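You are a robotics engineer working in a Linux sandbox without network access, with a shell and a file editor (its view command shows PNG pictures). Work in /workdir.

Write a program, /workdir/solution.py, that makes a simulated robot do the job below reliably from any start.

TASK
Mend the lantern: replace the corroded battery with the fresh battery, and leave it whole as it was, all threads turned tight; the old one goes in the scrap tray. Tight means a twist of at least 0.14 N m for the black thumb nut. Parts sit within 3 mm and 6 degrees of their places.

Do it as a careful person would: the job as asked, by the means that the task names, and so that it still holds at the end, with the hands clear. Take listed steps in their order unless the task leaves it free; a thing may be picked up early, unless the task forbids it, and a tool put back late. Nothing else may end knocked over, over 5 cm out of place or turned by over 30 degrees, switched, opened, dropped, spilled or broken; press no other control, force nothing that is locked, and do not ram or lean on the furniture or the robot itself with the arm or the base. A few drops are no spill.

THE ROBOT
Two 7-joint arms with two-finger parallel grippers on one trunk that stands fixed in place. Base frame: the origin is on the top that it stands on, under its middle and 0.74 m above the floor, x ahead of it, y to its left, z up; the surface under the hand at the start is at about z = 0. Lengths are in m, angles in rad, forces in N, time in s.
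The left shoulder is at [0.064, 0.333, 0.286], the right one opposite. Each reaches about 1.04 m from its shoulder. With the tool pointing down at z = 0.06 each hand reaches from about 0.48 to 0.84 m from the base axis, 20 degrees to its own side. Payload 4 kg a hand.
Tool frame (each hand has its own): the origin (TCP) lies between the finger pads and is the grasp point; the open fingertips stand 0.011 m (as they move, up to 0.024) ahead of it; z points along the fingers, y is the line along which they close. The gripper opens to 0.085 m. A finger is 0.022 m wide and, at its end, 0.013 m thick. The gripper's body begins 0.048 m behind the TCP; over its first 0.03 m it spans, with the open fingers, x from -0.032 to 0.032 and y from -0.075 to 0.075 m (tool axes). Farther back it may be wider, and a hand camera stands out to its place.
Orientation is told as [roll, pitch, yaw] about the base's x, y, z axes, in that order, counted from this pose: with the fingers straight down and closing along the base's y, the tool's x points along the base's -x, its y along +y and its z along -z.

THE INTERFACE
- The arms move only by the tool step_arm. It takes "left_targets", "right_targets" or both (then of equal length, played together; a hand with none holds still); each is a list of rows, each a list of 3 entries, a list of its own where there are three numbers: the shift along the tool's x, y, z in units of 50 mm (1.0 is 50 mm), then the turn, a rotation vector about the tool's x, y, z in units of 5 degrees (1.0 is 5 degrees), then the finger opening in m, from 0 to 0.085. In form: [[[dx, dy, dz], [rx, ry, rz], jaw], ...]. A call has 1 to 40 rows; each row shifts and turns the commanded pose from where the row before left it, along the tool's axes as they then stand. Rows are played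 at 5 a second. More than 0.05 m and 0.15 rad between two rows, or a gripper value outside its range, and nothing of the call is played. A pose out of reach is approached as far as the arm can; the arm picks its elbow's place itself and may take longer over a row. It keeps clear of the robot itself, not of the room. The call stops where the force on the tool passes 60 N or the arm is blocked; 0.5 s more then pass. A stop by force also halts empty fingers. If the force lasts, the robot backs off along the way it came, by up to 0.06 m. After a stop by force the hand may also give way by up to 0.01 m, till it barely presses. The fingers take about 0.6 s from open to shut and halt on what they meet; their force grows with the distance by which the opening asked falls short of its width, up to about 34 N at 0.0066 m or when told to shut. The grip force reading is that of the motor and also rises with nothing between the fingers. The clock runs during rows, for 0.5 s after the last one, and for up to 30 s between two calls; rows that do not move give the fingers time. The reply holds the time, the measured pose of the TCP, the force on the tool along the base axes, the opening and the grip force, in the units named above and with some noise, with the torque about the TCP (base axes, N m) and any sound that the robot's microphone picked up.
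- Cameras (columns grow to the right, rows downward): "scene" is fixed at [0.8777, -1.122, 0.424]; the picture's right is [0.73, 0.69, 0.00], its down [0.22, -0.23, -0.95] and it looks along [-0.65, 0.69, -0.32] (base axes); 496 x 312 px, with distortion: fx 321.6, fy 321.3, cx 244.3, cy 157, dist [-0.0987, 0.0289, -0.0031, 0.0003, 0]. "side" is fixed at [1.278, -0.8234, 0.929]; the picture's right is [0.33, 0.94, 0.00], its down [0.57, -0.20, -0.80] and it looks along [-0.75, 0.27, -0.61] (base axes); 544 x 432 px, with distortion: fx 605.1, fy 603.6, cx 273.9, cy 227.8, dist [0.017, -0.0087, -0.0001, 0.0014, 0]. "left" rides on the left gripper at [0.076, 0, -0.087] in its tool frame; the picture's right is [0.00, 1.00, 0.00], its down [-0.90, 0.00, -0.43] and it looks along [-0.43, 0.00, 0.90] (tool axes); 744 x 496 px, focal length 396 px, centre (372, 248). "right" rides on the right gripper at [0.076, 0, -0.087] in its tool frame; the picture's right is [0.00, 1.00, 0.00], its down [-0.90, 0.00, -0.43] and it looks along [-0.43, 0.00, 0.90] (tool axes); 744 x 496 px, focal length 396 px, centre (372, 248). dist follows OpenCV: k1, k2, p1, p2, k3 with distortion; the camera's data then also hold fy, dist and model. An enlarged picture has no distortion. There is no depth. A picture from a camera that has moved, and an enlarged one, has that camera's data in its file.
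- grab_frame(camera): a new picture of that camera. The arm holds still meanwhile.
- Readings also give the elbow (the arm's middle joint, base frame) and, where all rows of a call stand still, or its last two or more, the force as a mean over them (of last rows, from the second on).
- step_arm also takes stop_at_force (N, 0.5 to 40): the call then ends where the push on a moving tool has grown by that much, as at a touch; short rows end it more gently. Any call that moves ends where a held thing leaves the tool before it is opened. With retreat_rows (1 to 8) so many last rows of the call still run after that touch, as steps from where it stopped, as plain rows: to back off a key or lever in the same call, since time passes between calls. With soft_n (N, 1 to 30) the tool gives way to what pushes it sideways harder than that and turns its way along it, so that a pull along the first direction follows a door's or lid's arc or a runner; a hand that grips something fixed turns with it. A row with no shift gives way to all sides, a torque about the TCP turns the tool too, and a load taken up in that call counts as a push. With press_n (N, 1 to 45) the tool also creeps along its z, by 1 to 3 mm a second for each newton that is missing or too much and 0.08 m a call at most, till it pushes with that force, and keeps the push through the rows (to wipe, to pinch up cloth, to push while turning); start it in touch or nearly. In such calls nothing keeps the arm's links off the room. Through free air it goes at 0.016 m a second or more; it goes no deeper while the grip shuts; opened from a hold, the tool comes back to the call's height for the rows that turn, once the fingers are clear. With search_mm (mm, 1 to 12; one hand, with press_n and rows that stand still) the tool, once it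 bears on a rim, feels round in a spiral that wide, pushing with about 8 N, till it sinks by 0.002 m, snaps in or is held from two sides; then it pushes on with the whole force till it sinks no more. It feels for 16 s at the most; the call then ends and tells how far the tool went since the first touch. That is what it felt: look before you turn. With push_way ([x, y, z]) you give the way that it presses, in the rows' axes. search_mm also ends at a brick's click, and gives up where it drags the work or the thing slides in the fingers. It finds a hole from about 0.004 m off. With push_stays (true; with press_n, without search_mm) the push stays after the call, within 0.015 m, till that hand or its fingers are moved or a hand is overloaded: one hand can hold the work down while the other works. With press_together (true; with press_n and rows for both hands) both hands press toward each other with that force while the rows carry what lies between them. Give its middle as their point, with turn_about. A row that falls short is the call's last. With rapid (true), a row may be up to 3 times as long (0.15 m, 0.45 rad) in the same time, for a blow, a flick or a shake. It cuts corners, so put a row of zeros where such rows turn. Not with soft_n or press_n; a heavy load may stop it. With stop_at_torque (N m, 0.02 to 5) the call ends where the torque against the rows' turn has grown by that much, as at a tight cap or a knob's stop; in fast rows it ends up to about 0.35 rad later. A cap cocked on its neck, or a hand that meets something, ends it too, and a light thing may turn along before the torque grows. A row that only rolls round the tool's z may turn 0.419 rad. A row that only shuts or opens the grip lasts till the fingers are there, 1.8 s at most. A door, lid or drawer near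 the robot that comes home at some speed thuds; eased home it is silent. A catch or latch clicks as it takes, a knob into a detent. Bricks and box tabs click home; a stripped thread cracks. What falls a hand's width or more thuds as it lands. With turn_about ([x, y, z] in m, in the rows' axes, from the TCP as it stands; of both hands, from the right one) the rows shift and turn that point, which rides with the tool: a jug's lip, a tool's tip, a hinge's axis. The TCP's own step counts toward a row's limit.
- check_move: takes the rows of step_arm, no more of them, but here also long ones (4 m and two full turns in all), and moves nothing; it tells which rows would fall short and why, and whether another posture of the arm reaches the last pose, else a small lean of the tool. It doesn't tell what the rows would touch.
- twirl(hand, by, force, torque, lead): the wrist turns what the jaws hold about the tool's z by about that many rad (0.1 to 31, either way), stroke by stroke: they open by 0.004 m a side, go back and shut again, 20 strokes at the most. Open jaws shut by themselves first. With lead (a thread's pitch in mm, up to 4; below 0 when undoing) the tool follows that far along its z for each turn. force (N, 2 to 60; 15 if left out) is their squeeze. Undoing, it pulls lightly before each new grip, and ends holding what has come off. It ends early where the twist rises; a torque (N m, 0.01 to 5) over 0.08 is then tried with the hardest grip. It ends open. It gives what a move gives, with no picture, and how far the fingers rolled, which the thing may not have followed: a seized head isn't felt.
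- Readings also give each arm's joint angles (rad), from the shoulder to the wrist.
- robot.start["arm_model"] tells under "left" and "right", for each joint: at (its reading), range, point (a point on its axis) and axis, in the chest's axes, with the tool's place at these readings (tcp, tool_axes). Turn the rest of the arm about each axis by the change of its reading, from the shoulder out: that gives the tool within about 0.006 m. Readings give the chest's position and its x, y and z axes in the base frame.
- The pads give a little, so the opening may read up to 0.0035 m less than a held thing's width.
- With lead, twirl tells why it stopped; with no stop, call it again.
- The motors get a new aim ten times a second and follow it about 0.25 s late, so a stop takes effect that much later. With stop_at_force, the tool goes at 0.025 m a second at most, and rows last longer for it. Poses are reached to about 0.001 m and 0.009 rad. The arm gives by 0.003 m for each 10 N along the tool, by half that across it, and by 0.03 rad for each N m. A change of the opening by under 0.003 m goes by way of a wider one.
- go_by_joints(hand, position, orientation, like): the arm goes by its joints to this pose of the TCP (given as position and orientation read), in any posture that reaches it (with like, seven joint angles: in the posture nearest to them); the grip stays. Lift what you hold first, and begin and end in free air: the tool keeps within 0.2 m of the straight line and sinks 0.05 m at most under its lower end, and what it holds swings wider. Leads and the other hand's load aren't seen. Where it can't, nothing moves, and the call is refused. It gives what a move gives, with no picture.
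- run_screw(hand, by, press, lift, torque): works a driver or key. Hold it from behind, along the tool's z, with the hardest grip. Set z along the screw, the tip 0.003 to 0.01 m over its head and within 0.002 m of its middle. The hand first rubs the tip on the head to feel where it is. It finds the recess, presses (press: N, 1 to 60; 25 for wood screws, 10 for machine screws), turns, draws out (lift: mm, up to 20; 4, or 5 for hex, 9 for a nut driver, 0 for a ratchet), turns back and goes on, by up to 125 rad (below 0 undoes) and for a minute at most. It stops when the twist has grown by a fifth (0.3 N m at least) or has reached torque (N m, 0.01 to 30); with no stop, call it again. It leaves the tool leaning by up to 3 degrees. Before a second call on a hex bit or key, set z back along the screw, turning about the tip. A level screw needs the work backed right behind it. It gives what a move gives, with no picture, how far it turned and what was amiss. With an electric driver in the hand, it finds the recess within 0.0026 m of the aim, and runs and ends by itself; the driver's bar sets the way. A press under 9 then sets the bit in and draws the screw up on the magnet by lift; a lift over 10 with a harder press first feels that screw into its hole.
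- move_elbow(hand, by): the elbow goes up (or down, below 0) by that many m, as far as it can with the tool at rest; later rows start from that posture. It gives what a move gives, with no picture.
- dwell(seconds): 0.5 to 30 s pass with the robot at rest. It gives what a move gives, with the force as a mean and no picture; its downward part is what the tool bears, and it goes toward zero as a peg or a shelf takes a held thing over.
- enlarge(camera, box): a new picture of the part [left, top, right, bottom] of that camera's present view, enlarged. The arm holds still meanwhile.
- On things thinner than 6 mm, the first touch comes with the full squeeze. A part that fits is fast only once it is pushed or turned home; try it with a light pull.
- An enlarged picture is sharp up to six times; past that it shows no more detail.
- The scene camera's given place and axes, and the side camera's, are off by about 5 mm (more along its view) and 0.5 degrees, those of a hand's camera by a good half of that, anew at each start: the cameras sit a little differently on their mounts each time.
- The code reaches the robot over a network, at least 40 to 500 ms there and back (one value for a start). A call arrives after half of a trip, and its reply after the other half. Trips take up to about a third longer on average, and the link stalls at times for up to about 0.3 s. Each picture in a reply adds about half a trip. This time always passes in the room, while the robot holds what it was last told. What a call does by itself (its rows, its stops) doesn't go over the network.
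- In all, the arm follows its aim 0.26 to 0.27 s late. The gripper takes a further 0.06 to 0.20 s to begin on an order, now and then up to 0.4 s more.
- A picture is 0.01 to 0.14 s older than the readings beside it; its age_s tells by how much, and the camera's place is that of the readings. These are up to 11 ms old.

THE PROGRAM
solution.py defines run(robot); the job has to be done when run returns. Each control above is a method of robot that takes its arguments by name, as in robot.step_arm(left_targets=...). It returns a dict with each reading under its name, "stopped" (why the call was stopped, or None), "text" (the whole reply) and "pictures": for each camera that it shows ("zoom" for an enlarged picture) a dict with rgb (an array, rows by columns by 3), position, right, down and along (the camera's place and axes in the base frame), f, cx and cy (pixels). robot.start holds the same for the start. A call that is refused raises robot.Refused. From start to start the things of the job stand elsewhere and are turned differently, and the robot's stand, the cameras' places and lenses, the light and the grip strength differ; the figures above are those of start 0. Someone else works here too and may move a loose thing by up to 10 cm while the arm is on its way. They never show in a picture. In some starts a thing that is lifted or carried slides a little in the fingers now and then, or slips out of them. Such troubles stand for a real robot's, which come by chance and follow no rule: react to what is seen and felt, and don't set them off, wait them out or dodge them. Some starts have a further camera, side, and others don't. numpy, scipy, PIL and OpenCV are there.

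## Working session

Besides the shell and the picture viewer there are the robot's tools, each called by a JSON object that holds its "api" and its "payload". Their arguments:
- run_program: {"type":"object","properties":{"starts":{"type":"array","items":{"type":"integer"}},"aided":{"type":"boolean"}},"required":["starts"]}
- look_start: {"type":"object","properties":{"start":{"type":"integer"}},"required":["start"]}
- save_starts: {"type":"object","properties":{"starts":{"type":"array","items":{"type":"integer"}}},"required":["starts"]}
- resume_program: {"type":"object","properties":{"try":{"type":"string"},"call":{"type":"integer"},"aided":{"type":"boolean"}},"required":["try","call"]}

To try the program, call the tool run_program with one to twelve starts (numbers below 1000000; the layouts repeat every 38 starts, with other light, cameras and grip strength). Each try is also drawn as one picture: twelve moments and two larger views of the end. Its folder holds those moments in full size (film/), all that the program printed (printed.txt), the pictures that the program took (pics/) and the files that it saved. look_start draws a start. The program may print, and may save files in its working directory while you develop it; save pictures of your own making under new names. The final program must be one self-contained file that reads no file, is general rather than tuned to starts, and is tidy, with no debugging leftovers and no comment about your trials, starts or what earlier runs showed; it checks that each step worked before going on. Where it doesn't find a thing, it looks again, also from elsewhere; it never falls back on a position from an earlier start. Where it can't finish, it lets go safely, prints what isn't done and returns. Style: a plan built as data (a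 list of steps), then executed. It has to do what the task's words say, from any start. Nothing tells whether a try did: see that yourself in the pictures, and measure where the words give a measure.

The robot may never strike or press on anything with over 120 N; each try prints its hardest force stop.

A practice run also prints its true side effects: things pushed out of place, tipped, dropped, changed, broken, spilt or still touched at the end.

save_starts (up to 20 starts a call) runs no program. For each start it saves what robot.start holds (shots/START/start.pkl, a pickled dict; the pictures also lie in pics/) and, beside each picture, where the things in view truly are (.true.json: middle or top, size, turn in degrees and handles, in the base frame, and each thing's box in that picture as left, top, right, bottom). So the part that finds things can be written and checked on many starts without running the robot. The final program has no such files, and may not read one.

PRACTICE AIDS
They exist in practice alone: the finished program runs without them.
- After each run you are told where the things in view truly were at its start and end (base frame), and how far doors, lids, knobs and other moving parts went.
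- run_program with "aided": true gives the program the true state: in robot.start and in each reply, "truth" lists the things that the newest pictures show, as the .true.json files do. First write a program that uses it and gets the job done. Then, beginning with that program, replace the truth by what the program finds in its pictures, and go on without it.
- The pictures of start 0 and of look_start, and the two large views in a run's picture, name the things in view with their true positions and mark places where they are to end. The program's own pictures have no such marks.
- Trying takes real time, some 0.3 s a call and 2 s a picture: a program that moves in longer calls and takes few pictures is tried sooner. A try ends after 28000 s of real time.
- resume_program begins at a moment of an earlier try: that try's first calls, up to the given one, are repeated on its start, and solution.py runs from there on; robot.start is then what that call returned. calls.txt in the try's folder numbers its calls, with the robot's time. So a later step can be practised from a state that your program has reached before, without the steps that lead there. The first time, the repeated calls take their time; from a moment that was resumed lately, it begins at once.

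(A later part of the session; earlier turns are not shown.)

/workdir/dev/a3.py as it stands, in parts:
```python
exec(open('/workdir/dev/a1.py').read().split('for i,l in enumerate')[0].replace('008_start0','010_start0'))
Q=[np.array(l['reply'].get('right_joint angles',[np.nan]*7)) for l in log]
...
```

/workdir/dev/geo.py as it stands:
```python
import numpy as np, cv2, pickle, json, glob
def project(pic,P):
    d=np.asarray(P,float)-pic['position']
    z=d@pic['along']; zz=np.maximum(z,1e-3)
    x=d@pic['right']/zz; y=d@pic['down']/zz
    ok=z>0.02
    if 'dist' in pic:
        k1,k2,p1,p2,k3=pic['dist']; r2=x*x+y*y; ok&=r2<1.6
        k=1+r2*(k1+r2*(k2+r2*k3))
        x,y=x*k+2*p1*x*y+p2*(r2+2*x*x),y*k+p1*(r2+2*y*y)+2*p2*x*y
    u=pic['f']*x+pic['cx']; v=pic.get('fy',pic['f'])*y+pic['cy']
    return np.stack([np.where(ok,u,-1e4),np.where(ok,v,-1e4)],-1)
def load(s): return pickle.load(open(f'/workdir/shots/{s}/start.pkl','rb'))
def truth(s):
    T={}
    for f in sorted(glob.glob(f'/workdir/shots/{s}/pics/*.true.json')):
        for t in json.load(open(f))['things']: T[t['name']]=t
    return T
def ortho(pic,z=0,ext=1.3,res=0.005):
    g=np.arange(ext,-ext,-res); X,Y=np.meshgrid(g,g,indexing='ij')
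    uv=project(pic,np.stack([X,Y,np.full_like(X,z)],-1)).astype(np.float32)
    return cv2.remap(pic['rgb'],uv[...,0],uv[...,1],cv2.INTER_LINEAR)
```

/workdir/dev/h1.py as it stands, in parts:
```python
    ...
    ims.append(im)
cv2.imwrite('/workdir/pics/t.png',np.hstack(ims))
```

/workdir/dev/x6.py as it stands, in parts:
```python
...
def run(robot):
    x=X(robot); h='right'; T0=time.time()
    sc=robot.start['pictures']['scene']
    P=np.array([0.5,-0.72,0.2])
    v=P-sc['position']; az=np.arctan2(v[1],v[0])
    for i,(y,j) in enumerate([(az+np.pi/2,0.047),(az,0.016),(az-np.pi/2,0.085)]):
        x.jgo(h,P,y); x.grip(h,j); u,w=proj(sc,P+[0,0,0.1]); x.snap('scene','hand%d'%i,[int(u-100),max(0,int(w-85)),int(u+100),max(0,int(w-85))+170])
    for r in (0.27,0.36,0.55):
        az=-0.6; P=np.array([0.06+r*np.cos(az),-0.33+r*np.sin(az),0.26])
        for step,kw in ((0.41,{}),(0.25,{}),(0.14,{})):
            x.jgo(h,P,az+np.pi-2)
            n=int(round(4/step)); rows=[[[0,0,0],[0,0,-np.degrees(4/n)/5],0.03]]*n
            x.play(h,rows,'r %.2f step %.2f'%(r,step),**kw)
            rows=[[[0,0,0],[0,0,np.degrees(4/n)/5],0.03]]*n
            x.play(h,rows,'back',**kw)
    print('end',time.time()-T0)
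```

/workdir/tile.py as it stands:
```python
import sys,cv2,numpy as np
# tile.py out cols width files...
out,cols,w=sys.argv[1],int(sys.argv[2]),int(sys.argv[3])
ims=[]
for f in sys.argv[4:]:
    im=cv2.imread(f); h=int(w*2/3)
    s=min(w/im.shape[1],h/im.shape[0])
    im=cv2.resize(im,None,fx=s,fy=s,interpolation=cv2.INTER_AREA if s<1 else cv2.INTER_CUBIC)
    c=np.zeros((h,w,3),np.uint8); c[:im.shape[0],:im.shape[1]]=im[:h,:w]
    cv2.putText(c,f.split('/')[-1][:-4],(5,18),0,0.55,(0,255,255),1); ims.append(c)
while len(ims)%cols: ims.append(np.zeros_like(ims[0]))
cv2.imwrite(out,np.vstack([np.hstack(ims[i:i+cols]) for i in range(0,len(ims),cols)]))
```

{"api": "resume_program", "payload": {"try": "018_start0", "call": 162, "aided": true}}

```text
start 0: the program ran to its end; ended at 701 s after 77 calls; force stops 0; side effects: none; picture: runs/020_start0/film.png
truly, at the start (base frame, m): red lantern body middle [0.278, -0.412, 0.08], turned -118.0 degrees; fresh battery middle [0.553, -0.535, 0.024], turned 24.0 degrees; white lamp deck middle [0.278, -0.412, 0.101], turned -118.0 degrees; clear lantern globe middle [0.278, -0.412, 0.107], turned -118.0 degrees; red lantern hood middle [0.278, -0.412, 0.159], turned -118.0 degrees; black thumb nut middle [0.308, -0.356, 0.161], turned -118.0 degrees; black thumb nut middle [0.248, -0.468, 0.161], turned -118.0 degrees; scrap top [0.467, -0.662, 0.004], turned -46.0 degrees; leaflet middle [0.443, -0.074, 0.133], turned -29.0 degrees; scrap tray middle [0.467, -0.662, 0.016], turned -46.0 degrees
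truly, at the end (base frame, m): red lantern body middle [0.285, -0.423, 0.08], turned -126.0 degrees; fresh battery middle [0.553, -0.535, 0.024], turned 24.0 degrees; white lamp deck middle [0.285, -0.423, 0.101], turned -126.0 degrees; clear lantern globe middle [0.285, -0.423, 0.107], turned -126.0 degrees; red lantern hood middle [0.284, -0.423, 0.159], turned -126.0 degrees; black thumb nut middle [0.323, -0.371, 0.162], turned -98.0 degrees; black thumb nut middle [0.247, -0.474, 0.161], turned -88.0 degrees; scrap top [0.467, -0.662, 0.004], turned -46.0 degrees; leaflet middle [0.443, -0.074, 0.133], turned -29.0 degrees; scrap tray middle [0.467, -0.662, 0.016], turned -46.0 degrees
q -1.8 0.1 -1.2 2.3 0.2 0.8 -0.3 e [0.1 0.  0. ] grip
t683 p 0.2486 -0.4758 0.1820 o 0.004 -0.005 2.421 F -1.5 1.2 10.7 T 0.14 0.03 0.03 w 0.0214 34.2 q -1.8 0.1 -1.2 2.3 0.2 0.8 -0.3 e [ 0.2 -0.1  0. ] 
t684 p 0.2488 -0.4759 0.1819 o 0.005 -0.005 2.400 F -0.1 1.1 0.5 T 0.00 -0.03 -0.13 w 0.0214 33.4 q -1.8 0.1 -1.2 2.3 0.2 0.8 -0.3 e [ 0.2 -0.1 -0.1] t stopped in row 3 (right hand): the torque grew by the amount asked; the commanded pose is now the measured one
t686 p 0.2488 -0.4759 0.1819 o 0.005 -0.005 2.404 F -0.2 -0.3 0.0 T 0.02 0.02 0.02 w 0.0323 0.0 q -1.8 0.1 -1.2 2.3 0.2 0.8 -0.3 e [0. 0. 0.] grip
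t686 p 0.2488 -0.4759 0.1819 o 0.005 -0.005 2.404 F 0.6 0.1 0.3 T -0.01 0.03 0.00 w 0.0323 0.1 q -1.8 0.1 -1.2 2.3 0.2 0.8 -0.3 e [ 0.   0.  -0.1] 
t688 p 0.2488 -0.4759 0.1819 o 0.007 -0.005 2.403 F 0.2 0.5 -0.4 T 0.01 -0.04 -0.02 w 0.021 33.7 q -1.8 0.1 -1.2 2.3 0.2 0.8 -0.3 e [ 0.   0.  -0.1] grip
t689 p 0.2489 -0.4760 0.1819 o 0.007 -0.007 2.403 F -4.0 2.6 11.2 T 0.08 -0.02 -0.02 w 0.021 33.5 q -1.8 0.1 -1.2 2.3 0.2 0.8 -0.3 e [ 0.1 -0.1 -0.1] 
t690 p 0.2490 -0.4763 0.1819 o 0.009 -0.009 2.386 F 0.3 -0.2 0.3 T 0.03 0.00 -0.12 w 0.0218 33.7 q -1.7 0.1 -1.2 2.3 0.2 0.8 -0.3 e [ 0.1 -0.3  0. ] t stopped in row 3 (right hand): the torque grew by the amount asked; the commanded pose is now the measured one
t692 p 0.2490 -0.4763 0.1818 o 0.009 -0.009 2.388 F 0.0 -0.3 -0.8 T 0.04 -0.02 -0.04 w 0.0327 0.1 q -1.7 0.1 -1.2 2.3 0.2 0.8 -0.3 e [ 0.   0.  -0.1] grip
t693 p 0.2490 -0.4763 0.1818 o 0.009 -0.009 2.388 F 0.0 0.4 0.0 T 0.01 -0.02 0.04 w 0.0327 0.0 q -1.7 0.1 -1.2 2.3 0.2 0.8 -0.3 e [ 0.   0.  -0.2] 
t695 p 0.2490 -0.4763 0.1819 o 0.009 -0.009 2.388 F 0.3 -0.8 -0.2 T -0.03 0.05 0.00 w 0.0216 33.9 q -1.7 0.1 -1.2 2.3 0.2 0.8 -0.3 e [ 0.   0.  -0.1] grip
t696 p 0.2491 -0.4764 0.1818 o 0.009 -0.010 2.388 F -3.9 1.6 10.5 T 0.10 -0.01 0.04 w 0.0216 33.3 q -1.7 0.1 -1.2 2.3 0.2 0.8 -0.3 e [ 0.1 -0.1 -0.2] 
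t698 p 0.2492 -0.4766 0.1817 o 0.014 -0.009 2.328 F -0.7 -0.2 -0.3 T 0.04 -0.02 -0.02 w 0.0216 33.7 q -1.7 0.1 -1.1 2.3 0.2 0.8 -0.4 e [ 0.1 -0.2 -0.1] t stopped in row 3 (right hand): the torque grew by the amount asked; the commanded pose is now the measured one
t699 p 0.2492 -0.4766 0.1817 o 0.012 -0.009 2.328 F -0.6 -0.4 -0.3 T 0.02 0.05 0.01 w 0.0326 0.1 q -1.7 0.1 -1.1 2.3 0.2 0.8 -0.4 e [0. 0. 0.] grip
t700 p 0.2506 -0.4758 0.2518 o 0.014 -0.007 2.330 F 0.1 -0.4 -0.2 T 0.01 -0.02 -0.01 w 0.0326 0.0 q -1.8 -0.1 -1.0 2.1 -0.1 1.1 0.0 e [1.4 0.8 1.8]
```

```bash
cd /workdir; R=$(ls -d runs/* | tail -1); cat $R/res.txt | cut -c1-230; sed -n 2p $R/printed.txt | cut -c150-
```

```text
twirl yaw 2.636 z 0.1807 F [-0.1, -0.1, -0.9] Tz 0.03 | body [0.281, -0.419] -122.0 nuts [29.0, 48.0] | the twist at the wrist rose to the torque asked for
loose0.10 yaw 2.643 z 0.1807 F [0.6, -0.1, 1.2] Tz 0.14 | body [0.28, -0.419] -122.0 nuts [29.0, 48.0] | stopped in row 2 (right hand): the torque grew by the amount asked; the commanded pose is now the measured one
loose0.15 yaw 2.646 z 0.1807 F [0.0, 0.1, -0.9] Tz 0.19 | body [0.28, -0.419] -121.0 nuts [28.0, 47.0] | stopped in row 2 (right hand): the torque grew by the amount asked; the commanded pose is now the measured one
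loose0.20 yaw 2.674 z 0.1807 F [0.6, -0.6, -0.1] Tz 0.20 | body [0.279, -0.418] -120.0 nuts [28.0, 48.0] | stopped in row 3 (right hand): the torque grew by the amount asked; the commanded pose is now the measured one
loose0.25 yaw 2.787 z 0.1806 F [1.0, -0.8, 0.4] Tz -0.05 | body [0.277, -0.418] -119.0 nuts [29.0, 53.0] | None
loose0.30 yaw 2.904 z 0.1809 F [1.1, 2.1, 3.5] Tz -0.17 | body [0.277, -0.418] -118.0 nuts [28.0, 59.0] | None
back yaw -2.871 z 0.1810 F [-1.1, 0.7, 4.2] Tz -0.04 | body [0.276, -0.418] -118.0 nuts [28.0, 88.0] | None
tight0.06 yaw -3.035 z 0.1800 F [-0.7, 1.7, 1.6] Tz 0.01 | body [0.276, -0.418] -118.0 nuts [28.0, 79.0] | stopped in row 7 (right hand): the torque grew by the amount asked; the commanded pose is now the measured one
tight0.10 yaw 3.070 z 0.1798 F [-0.4, 0.8, 0.3] Tz -0.02 | body [0.276, -0.418] -118.0 nuts [29.0, 69.0] | stopped in row 7 (right hand): the torque grew by the amount asked; the commanded pose is now the measured one
tight0.15 yaw 2.923 z 0.1798 F [-0.1, -0.6, 0.6] Tz -0.04 | body [0.276, -0.418] -118.0 nuts [28.0, 60.0] | stopped in row 6 (right hand): the torque grew by the amount asked; the commanded pose is now the measured one
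tight0.20 yaw 2.815 z 0.1798 F [0.5, 0.9, 0.0] Tz -0.03 | body [0.276, -0.418] -118.0 nuts [28.0, 54.0] | stopped in row 5 (right hand): the torque grew by the amount asked; the commanded pose is now the measured one
tight0.25 yaw 2.728 z 0.1798 F [-0.2, -0.1, 0.3] Tz -0.11 | body [0.276, -0.418] -118.0 nuts [28.0, 49.0] | stopped in row 4 (right hand): the torque grew by the amount asked; the commanded pose is now the measured one
tight0.30 yaw 2.437 z 0.1797 F [-0.1, -0.4, -0.3] Tz 0.20 | body [0.286, -0.424] -128.0 nuts [28.0, 43.0] | None
press0.20 yaw 2.419 z 0.1810 F [1.0, 1.1, -0.4] Tz -0.12 | body [0.285, -0.423] -127.0 nuts [28.0, 42.0] | stopped in row 2 (right hand): the torque grew by the amount asked; the commanded pose is now the measured one
press0.25 yaw 2.400 z 0.1819 F [-0.1, 1.1, 0.5] Tz -0.13 | body [0.285, -0.423] -127.0 nuts [29.0, 42.0] | stopped in row 3 (right hand): the torque grew by the amount asked; the commanded pose is now the measured one
press0.30 yaw 2.386 z 0.1819 F [0.3, -0.2, 0.3] Tz -0.12 | body [0.285, -0.423] -126.0 nuts [28.0, 40.0] | stopped in row 3 (right hand): the torque grew by the amount asked; the commanded pose is now the measured one
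press0.35 yaw 2.328 z 0.1817 F [-0.7, -0.2, -0.3] Tz -0.02 | body [0.285, -0.423] -126.0 nuts [28.0, 38.0] | stopped in row 3 (right hand): the torque grew by the amount asked; the commanded pose is now the measured one
164 strokes: 3 stopped: the twist at the wrist rose to the torque asked for
```

```bash
cd /workdir; cat > dev/o2.py <<'EOF'
import sys; sys.path.insert(0,'/workdir/dev')
from geo import *
rows=[]
for s in map(int,sys.argv[1:]):
    st=load(s); r=[]
    for c in('scene','side','left','right'):
        p=st['pictures'][c]; im=cv2.resize(p['rgb'],(330,220),interpolation=cv2.INTER_AREA); o=ortho(p,0,1.32,0.008)[:330,:330]
        cv2.circle(o,(165,165),3,(255,0,255),-1)
        t=np.vstack([im,o]); cv2.putText(t,f'{s} {c}',(3,15),0,0.5,(255,255,0),1); r.append(t)
    rows.append(np.hstack(r))
cv2.imwrite('pics/t.png',np.vstack(rows)[...,::-1])
EOF
python dev/o2.py 6 11 20
```

```text
(no output)
```

View /workdir/pics/t.png

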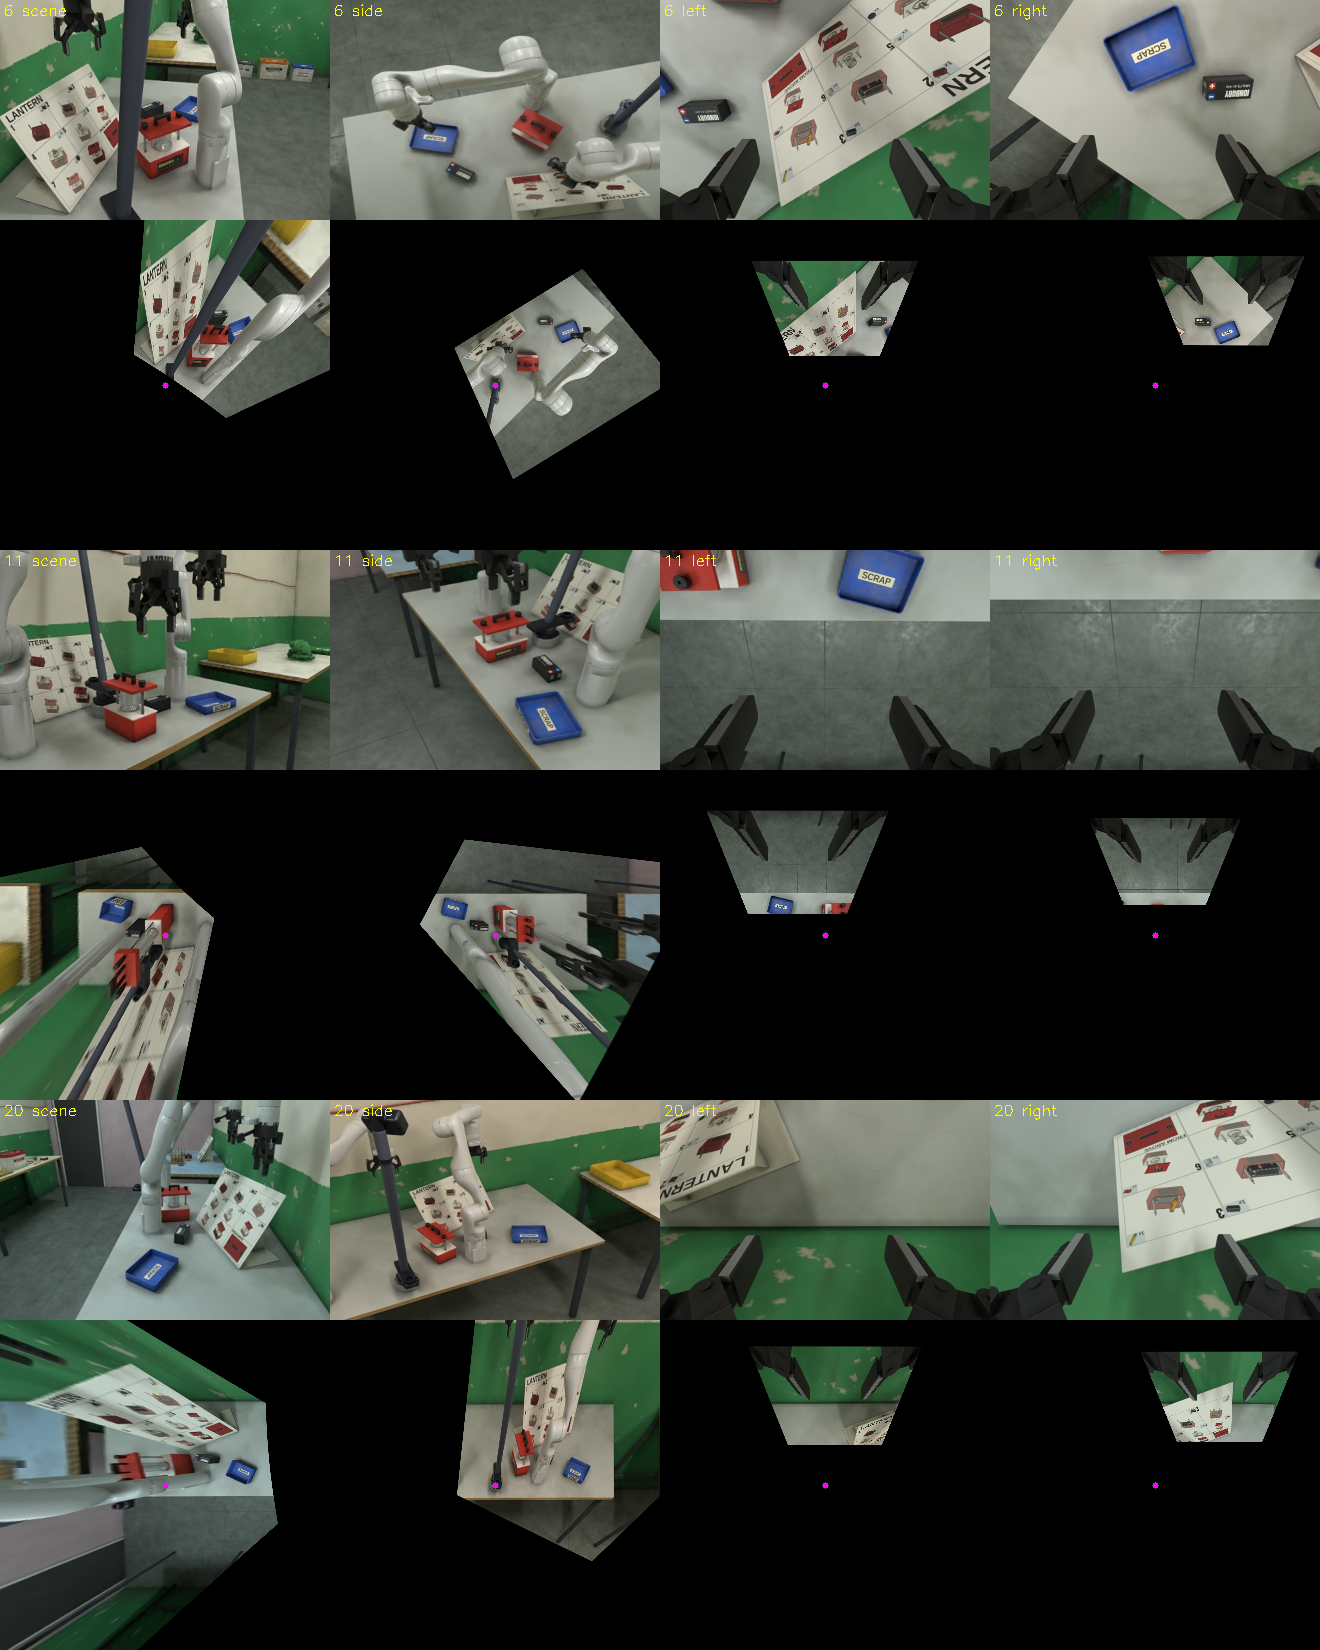

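```bash
mkdir -p /workdir/src; cd /workdir; cat > src/a_geometry.py <<'EOF'
"""Mend the lantern: swap its corroded battery for the fresh one and close it up tight again."""
import itertools
from functools import lru_cache

import cv2
import numpy as np
from scipy.spatial.transform import Rotation

PI = np.pi
UP = np.array([0.0, 0.0, 1.0])


# ---------------------------------------------------------------- frames and solids

def frame(xyz=(0, 0, 0), yaw=0.0, pitch=0.0, roll=0.0):
    pose = np.eye(4)
    pose[:3, :3] = Rotation.from_euler("xyz", [roll, pitch, yaw]).as_matrix()
    pose[:3, 3] = xyz
    return pose


def twist(six):
    """The frame for a shift and a rotation vector."""
    pose = np.eye(4)
    pose[:3, :3] = cv2.Rodrigues(np.array(six[3:], float))[0]
    pose[:3, 3] = six[:3]
    return pose


def untwist(pose):
    return np.r_[pose[:3, 3], Rotation.from_matrix(pose[:3, :3]).as_rotvec()]


def inverse(pose):
    back = np.eye(4)
    back[:3, :3] = pose[:3, :3].T
    back[:3, 3] = -pose[:3, 3] @ pose[:3, :3]
    return back


def carry(pose, points):
    return np.asarray(points, float) @ pose[:3, :3].T + pose[:3, 3]


def shifted(pose, by):
    moved = pose.copy()
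    moved[:3, 3] += by
    return moved


def at_height(pose, z):
    return shifted(pose, UP * (z - pose[2, 3]))


def heading(pose):
    return np.arctan2(pose[1, 0], pose[0, 0])


def wrap(angle):
    return (angle + PI) % (2 * PI) - PI


def apart(one, other):
    """Distance and angle between two frames."""
    gap = untwist(inverse(one) @ other)
    return np.linalg.norm(gap[:3]), np.linalg.norm(gap[3:])


def ramp(value, low, high):
    return np.clip((value - low) / (high - low), 0, 1)


class Block:
    """A box whose upright edges may be rounded, up to a cylinder.

    Its outline is looked for in pictures if it has a colour. A solid block stops hands, an opaque one hides things.
    """

    def __init__(self, pose, size, corner=0.0, colour=None, solid=True, opaque=None):
        self.pose, self.half, self.corner = pose, np.array(size, float) / 2, corner
        self.colour, self.solid = colour, solid
        self.opaque = solid if opaque is None else opaque
        self.radius = np.linalg.norm(self.half)

    def placed(self, pose):
        return Block(pose @ self.pose, 2 * self.half, self.corner, self.colour, self.solid, self.opaque)

    def local(self, points):
        return (points - self.pose[:3, 3]) @ self.pose[:3, :3]

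    def vertices(self):
        steps = np.linspace(0, PI / 2, 7) if self.corner else [0.0]
        ring = [(sx * (self.half[0] - self.corner * (1 - np.cos(a))), sy * (self.half[1] - self.corner * (1 - np.sin(a))))
                for sx in (-1, 1) for sy in (-1, 1) for a in steps]
        return carry(self.pose, [(x, y, z) for x, y in ring for z in (-self.half[2], self.half[2])])

    def distance(self, points):
        out = np.abs(self.local(points)) - self.half
        x, y = out[..., 0] + self.corner, out[..., 1] + self.corner
        side = np.hypot(np.maximum(x, 0), np.maximum(y, 0)) + np.minimum(np.maximum(x, y), 0) - self.corner
        z = out[..., 2]
        return np.hypot(np.maximum(side, 0), np.maximum(z, 0)) + np.minimum(np.maximum(side, z), 0)

    def entry(self, eye, points, grow=0.0):
        """How far along each way from the eye to a point this block is entered: 0 to 1, or infinity."""
        start = self.local(eye)
        way = self.local(points) - start
        way = np.where(np.abs(way) < 1e-9, 1e-9, way)
        half = np.maximum(self.half + grow, 1e-5)
        one, other = (-half - start) / way, (half - start) / way
        first, last = np.minimum(one, other).max(-1), np.maximum(one, other).min(-1)
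        if self.corner >= self.half[:2].max():
            a = (way[..., :2] ** 2).sum(-1)
            b = (way[..., :2] * start[..., :2]).sum(-1)
            square = b * b - a * ((start[..., :2] ** 2).sum(-1) - half[0] ** 2)
            root = np.sqrt(np.maximum(square, 0))
            first = np.maximum(first, (-b - root) / a)
            last = np.where(square > 0, np.minimum(last, (root - b) / a), -1.0)
        return np.where((first < last) & (last > 0) & (first < 1), np.maximum(first, 0), np.inf)


def box(length, width, low, high, x=0.0, y=0.0, **kind):
    return Block(frame((x, y, (low + high) / 2)), (length, width, high - low), **kind)


def disc(diameter, low, high, x=0.0, y=0.0, **kind):
    return box(diameter, diameter, low, high, x, y, corner=diameter / 2, **kind)


def rod(start, end, radius):
    start, end = np.asarray(start, float), np.asarray(end, float)
    way = end - start
    pose = frame((start + end) / 2, np.arctan2(way[1], way[0]), np.arctan2(np.hypot(*way[:2]), way[2]))
    return Block(pose, (2 * radius, 2 * radius, np.linalg.norm(way)), corner=radius)


def open_box(length, width, height, wall, floor, corner, colour):
    """A box that is open at the top: its outline, floor and four walls."""
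    return ([box(length, width, 0, height, corner=corner, colour=colour, solid=False),
             box(length - corner, width - corner, 0, floor)]
            + [box(wall, width - corner, 0, height, x=side * (length - wall) / 2) for side in (-1, 1)]
            + [box(length - corner, wall, 0, height, y=side * (width - wall) / 2) for side in (-1, 1)])


def hidden(blocks, eye, points, grow=0.0):
    covered = np.zeros(len(points), bool)
    for block in blocks:
        if block.opaque:
            covered |= block.entry(eye, points, grow) < 1
    return covered


def clearance(blocks, balls):
    """The narrowest gap between solid blocks and balls (x, y, z, radius); wide gaps count as 0.1 m."""
    balls = balls.reshape(-1, 4)
    gap = 0.1
    for block in blocks:
        if block.solid:
            reach = np.abs(block.pose[:3, :3]) @ block.half + gap
            near = balls[(np.abs(balls[:, :3] - block.pose[:3, 3]) < reach + balls[:, 3:]).all(1)]
            if len(near):
                gap = min(gap, (block.distance(near[:, :3]) - near[:, 3]).min())
    return gap
EOF
cat > dev/tri.py <<'EOF'
import sys; sys.path.insert(0,'/workdir/dev')
from geo import *
# zoomed crops around the pole for several starts
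ims=[]
for s,c in [(20,'side'),(11,'scene'),(11,'side'),(6,'side'),(6,'scene'),(33,'side'),(25,'side'),(3,'side')]:
    p=load(s)['pictures'][c]; im=p['rgb'].copy(); k=620/im.shape[1]; im=cv2.resize(im,None,fx=k,fy=k,interpolation=cv2.INTER_CUBIC)
    for z in np.arange(0,1.01,0.1):
        for x,col in((0,(255,0,255)),(-0.1,(0,255,255))):
            u=project(p,[x,0,z])*k; cv2.circle(im,tuple(int(v) for v in u),2,col,-1)
    t=np.zeros((495,620,3),np.uint8); t[:im.shape[0]]=im[:495]; cv2.putText(t,f'{s} {c}',(3,15),0,0.5,(255,255,0),1); ims.append(t)
cv2.imwrite('pics/t.png',np.vstack([np.hstack(ims[i:i+3]) for i in(0,3)])[...,::-1])
EOF
python dev/tri.py
```

```text
(no output)
```

View /workdir/pics/t.png

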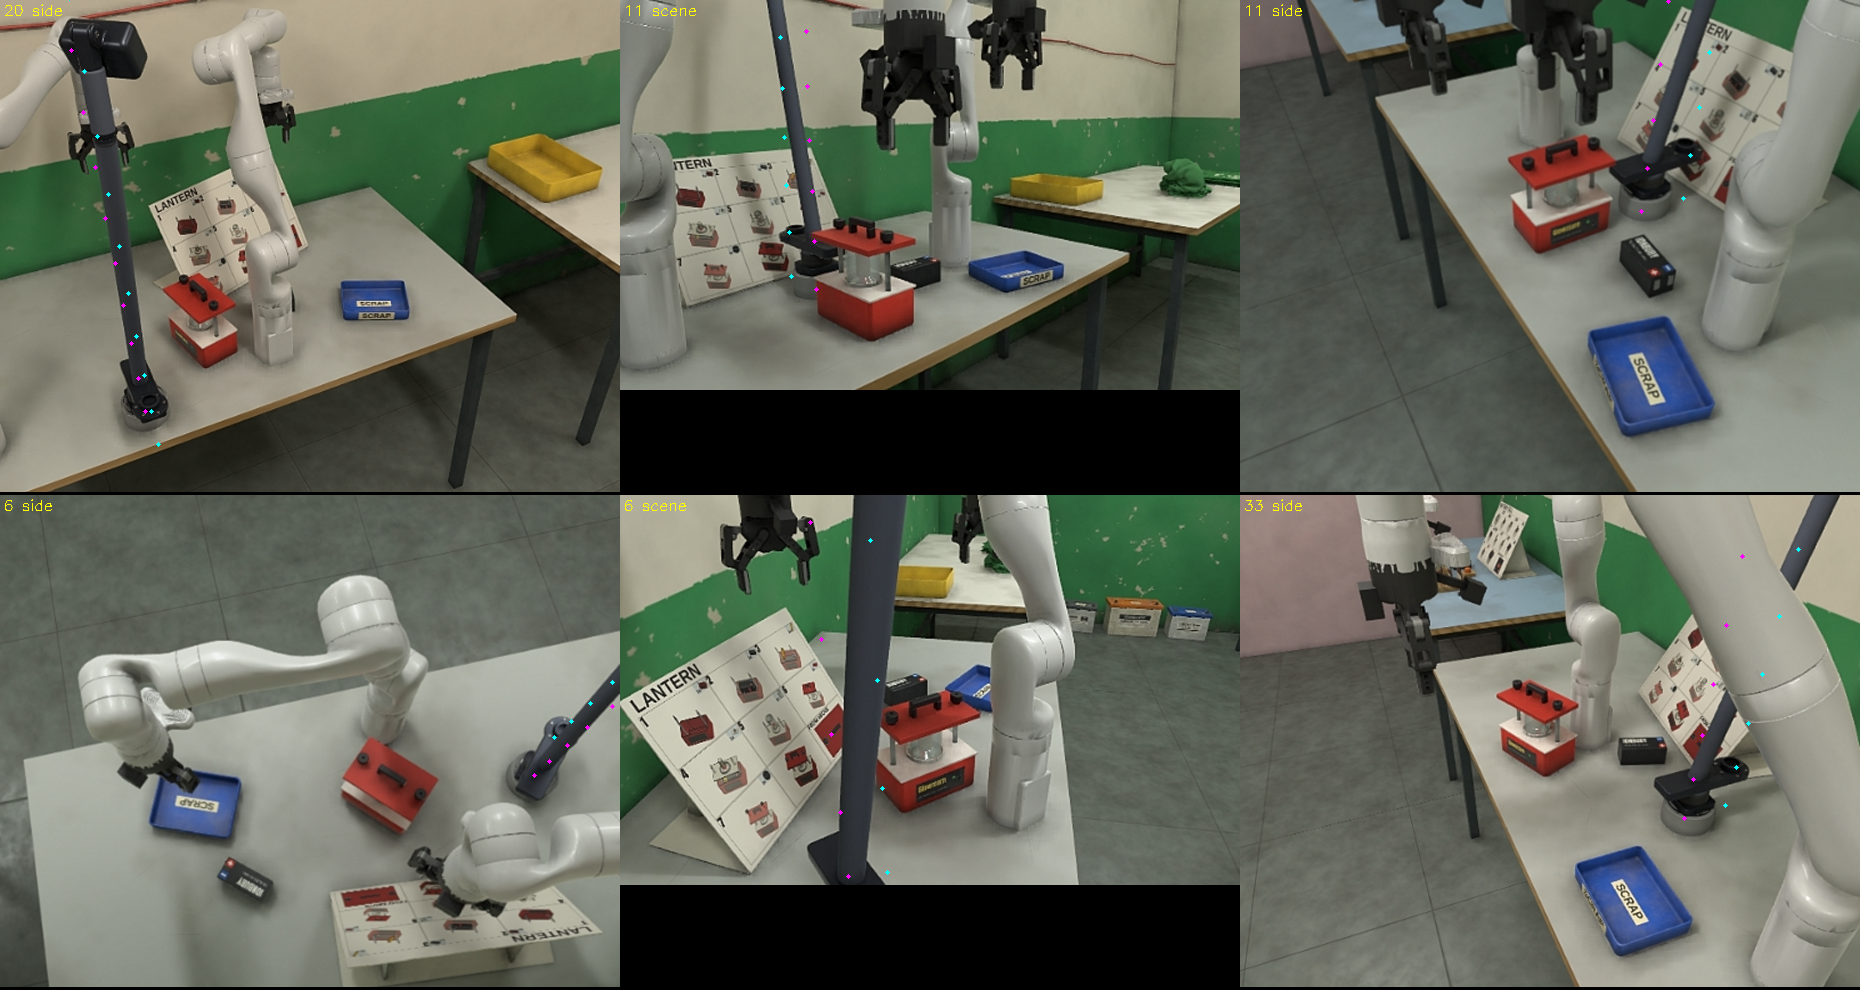

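```bash
cd /workdir; cat > dev/c1.py <<'EOF'
import sys; sys.path.insert(0,'/workdir/dev')
from geo import *
g=np.stack(np.meshgrid(np.arange(-0.2,1,0.02),np.arange(-1,0.5,0.02)),-1).reshape(-1,2); s=g.sum(1); g=g[(s>-0.38)&(s<0.3)&(g[:,0]-g[:,1]<1.55)]; P=np.c_[g,np.zeros(len(g))]
for f in sorted(glob.glob('runs/009_start0/snap_*.pkl'))+sorted(glob.glob('runs/015_start0/snap_*.pkl')):
    d=pickle.load(open(f,'rb')); p=d['pic']
    if d['cam']!='right' or p['f']>400: continue
    uv=project(p,P).astype(int); ok=(uv[:,0]>=0)&(uv[:,0]<744)&(uv[:,1]>=0)&(uv[:,1]<330); c=p['rgb'][uv[ok,1],uv[ok,0]].astype(float)
    c=c[np.abs(c[:,0]-c[:,2])<25]
    print(d['tag'],len(c),np.median(c,0),np.percentile(c[:,1],[10,25,75,90]),round(p['rgb'].mean()),end=' | ')
print()
def at(p,P):
    u=project(p,P).astype(int); h,w=p['rgb'].shape[:2]
    return p['rgb'][u[1],u[0]] if 0<=u[0]<w and 0<=u[1]<h else None
for s in range(0,38,3):
    st=load(s); T=truth(s); t=T['scrap']; a=np.radians(t['yaw']); c=np.array(t['top']); ex=np.array([np.cos(a),np.sin(a),0]); ey=np.array([-ex[1],ex[0],0]); h=T['red lantern hood']; b=np.radians(h['yaw'])
    print(s,end=' ')
    for n in('scene','side','right'):
        p=st['pictures'][n]; print(n,'table',at(p,c+0.12*ex),'blue',at(p,c+0.035*ey),'red',at(p,np.array(h['centre'])+[-0.03*np.sin(b),0.03*np.cos(b),-0.007]),end='; ')
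    print()
EOF
python dev/c1.py
```

```text
deck0 354 [139.  139.  125.5] [105.   123.25 150.   159.  ] 118 | deckpark 214 [144.  144.  130.5] [ 51.5  122.25 152.   182.  ] 104 | deckup 435 [138. 137. 124.] [ 99.4 121.  150.  195. ] 119 | globe0 400 [128. 128. 116.] [ 98.  114.  137.  148.1] 108 | globe1 318 [149.5 148.  134. ] [110.7  129.25 170.   180.  ] 121 | globepark 223 [145. 145. 131.] [ 49. 118. 155. 159.] 112 | globeup 381 [144. 144. 130.] [112. 128. 152. 163.] 123 | hoodpark 77 [140. 142. 128.] [122.  138.  144.  145.4] 103 | hoodup 261 [132. 132. 118.] [ 55. 108. 139. 148.] 97 | in0 290 [147. 146. 132.] [104.8  126.   162.75 170.  ] 117 | in1 237 [142. 141. 128.] [ 82.8 114.  160.  167.4] 107 | in2 294 [126. 126. 114.] [ 61.6  101.25 138.75 152.  ] 96 | nonuts 366 [138. 137. 123.] [ 84.5 119.  143.  152.5] 106 | f 186 [121.5 122.  110. ] [ 58.5  96.  140.  155. ] 90 | fg 71 [106. 104.  92.] [ 33.  58. 144. 152.] 86 | fh0 113 [122. 122. 109.] [ 31.   87.  142.  151.6] 90 | fh1 113 [126. 125. 113.] [ 32.   86.  146.  155.4] 92 | fh2 113 [140. 140. 126.] [ 36.2  99.  163.  174.2] 103 | fh3 113 [124. 124. 111.] [ 31.2  86.  144.  153.6] 91 | fr1 460 [151. 151. 137.] [ 35.   113.75 169.25 177.  ] 107 | fr2 469 [133. 133. 120.] [ 30.8 104.  144.  150. ] 98 | fr3 396 [128.  128.  114.5] [ 28.  102.  139.  148.5] 95 | fr4 130 [136.5 135.  122. ] [ 27.8 115.5 148.  174.2] 94 | fr5 73 [138. 137. 122.] [ 27.6  75.  148.  156.6] 81 | fr6 320 [134.5 134.  121. ] [ 82. 116. 146. 156.] 104 | 
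0 scene table [140 149 143] blue [ 56  93 177] red [137  50  43]; side table [165 167 156] blue [ 68  97 168] red [153  51  42]; right table [174 174 160] blue [ 70  95 162] red None; 
3 scene table [ 55  76 133] blue [ 80 114 197] red [190  66  53]; side table [159 165 162] blue [ 61  89 161] red [163  56  47]; right table None blue None red None; 
6 scene table [103 104  92] blue [ 72  94 160] red [35 31 30]; side table [162 166 154] blue [ 77 103 167] red [117  46  41]; right table [192 192 181] blue [ 77 103 177] red None; 
9 scene table [162 170 158] blue [ 74 109 189] red [171  60  48]; side table [146 148 135] blue [ 65 100 178] red [158  48  37]; right table [174 175 161] blue [ 88 115 188] red [188  63  52]; 
12 scene table [106 112 112] blue [93 97 93] red [19 16 16]; side table [143 156 153] blue [ 42  78 157] red [136  44  36]; right table [177 186 181] blue [ 82 111 186] red None; 
15 scene table [143 148 132] blue [ 54  94 172] red [129  60  50]; side table [146 151 145] blue [ 53  86 168] red [61 39 39]; right table [139 144 146] blue [ 59  86 161] red [151  45  41]; 
18 scene table [134 141 135] blue [ 50  83 161] red [116  54  47]; side table [ 96 112 147] blue [ 64  98 181] red [150  47  38]; right table [170 169 155] blue [ 79 107 177] red None; 
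21 scene table [116 116 108] blue [ 38  63 122] red [71 64 53]; side table [154 159 148] blue [ 60  90 164] red [31 26 26]; right table [161 159 142] blue [ 77  98 152] red [151  45  33]; 
24 scene table [33 44 73] blue [ 41  59 107] red [53 17 12]; side table [160 163 157] blue [29 29 27] red [73 44 39]; right table None blue None red None; 
27 scene table [ 46  69 125] blue [137 147 170] red [47  3  0]; side table [154 154 141] blue [ 56  83 149] red [108  38  33]; right table [164 167 155] blue [ 62  89 154] red None; 
30 scene table [163 167 162] blue [121 123 113] red [154  61  48]; side table [164 161 145] blue [ 57  90 168] red [129  49  40]; right table [174 174 160] blue [ 65  92 159] red None; 
33 scene table [ 35  56 110] blue [ 75  88 133] red [204  71  58]; side table [161 161 149] blue [ 55  89 166] red [39 12  8]; right table None blue None red None; 
36 scene table [139 144 133] blue [ 51  80 147] red [38 39 33]; side table [158 158 146] blue [ 54  79 141] red [116  36  27]; right table [181 187 174] blue [ 68  95 166] red None; 
```

```bash
cd /workdir; R=runs/009_start0; python tile.py pics/t.png 3 620 $R/s_globe0.png $R/s_globeup.png $R/s_globepark.png $R/s_deck0.png $R/s_deckup.png $R/s_hoodup.png $R/s_nonuts.png runs/018_start0/s_aover2.png runs/006_start0/s_b1.png
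```

```text
(no output)
```

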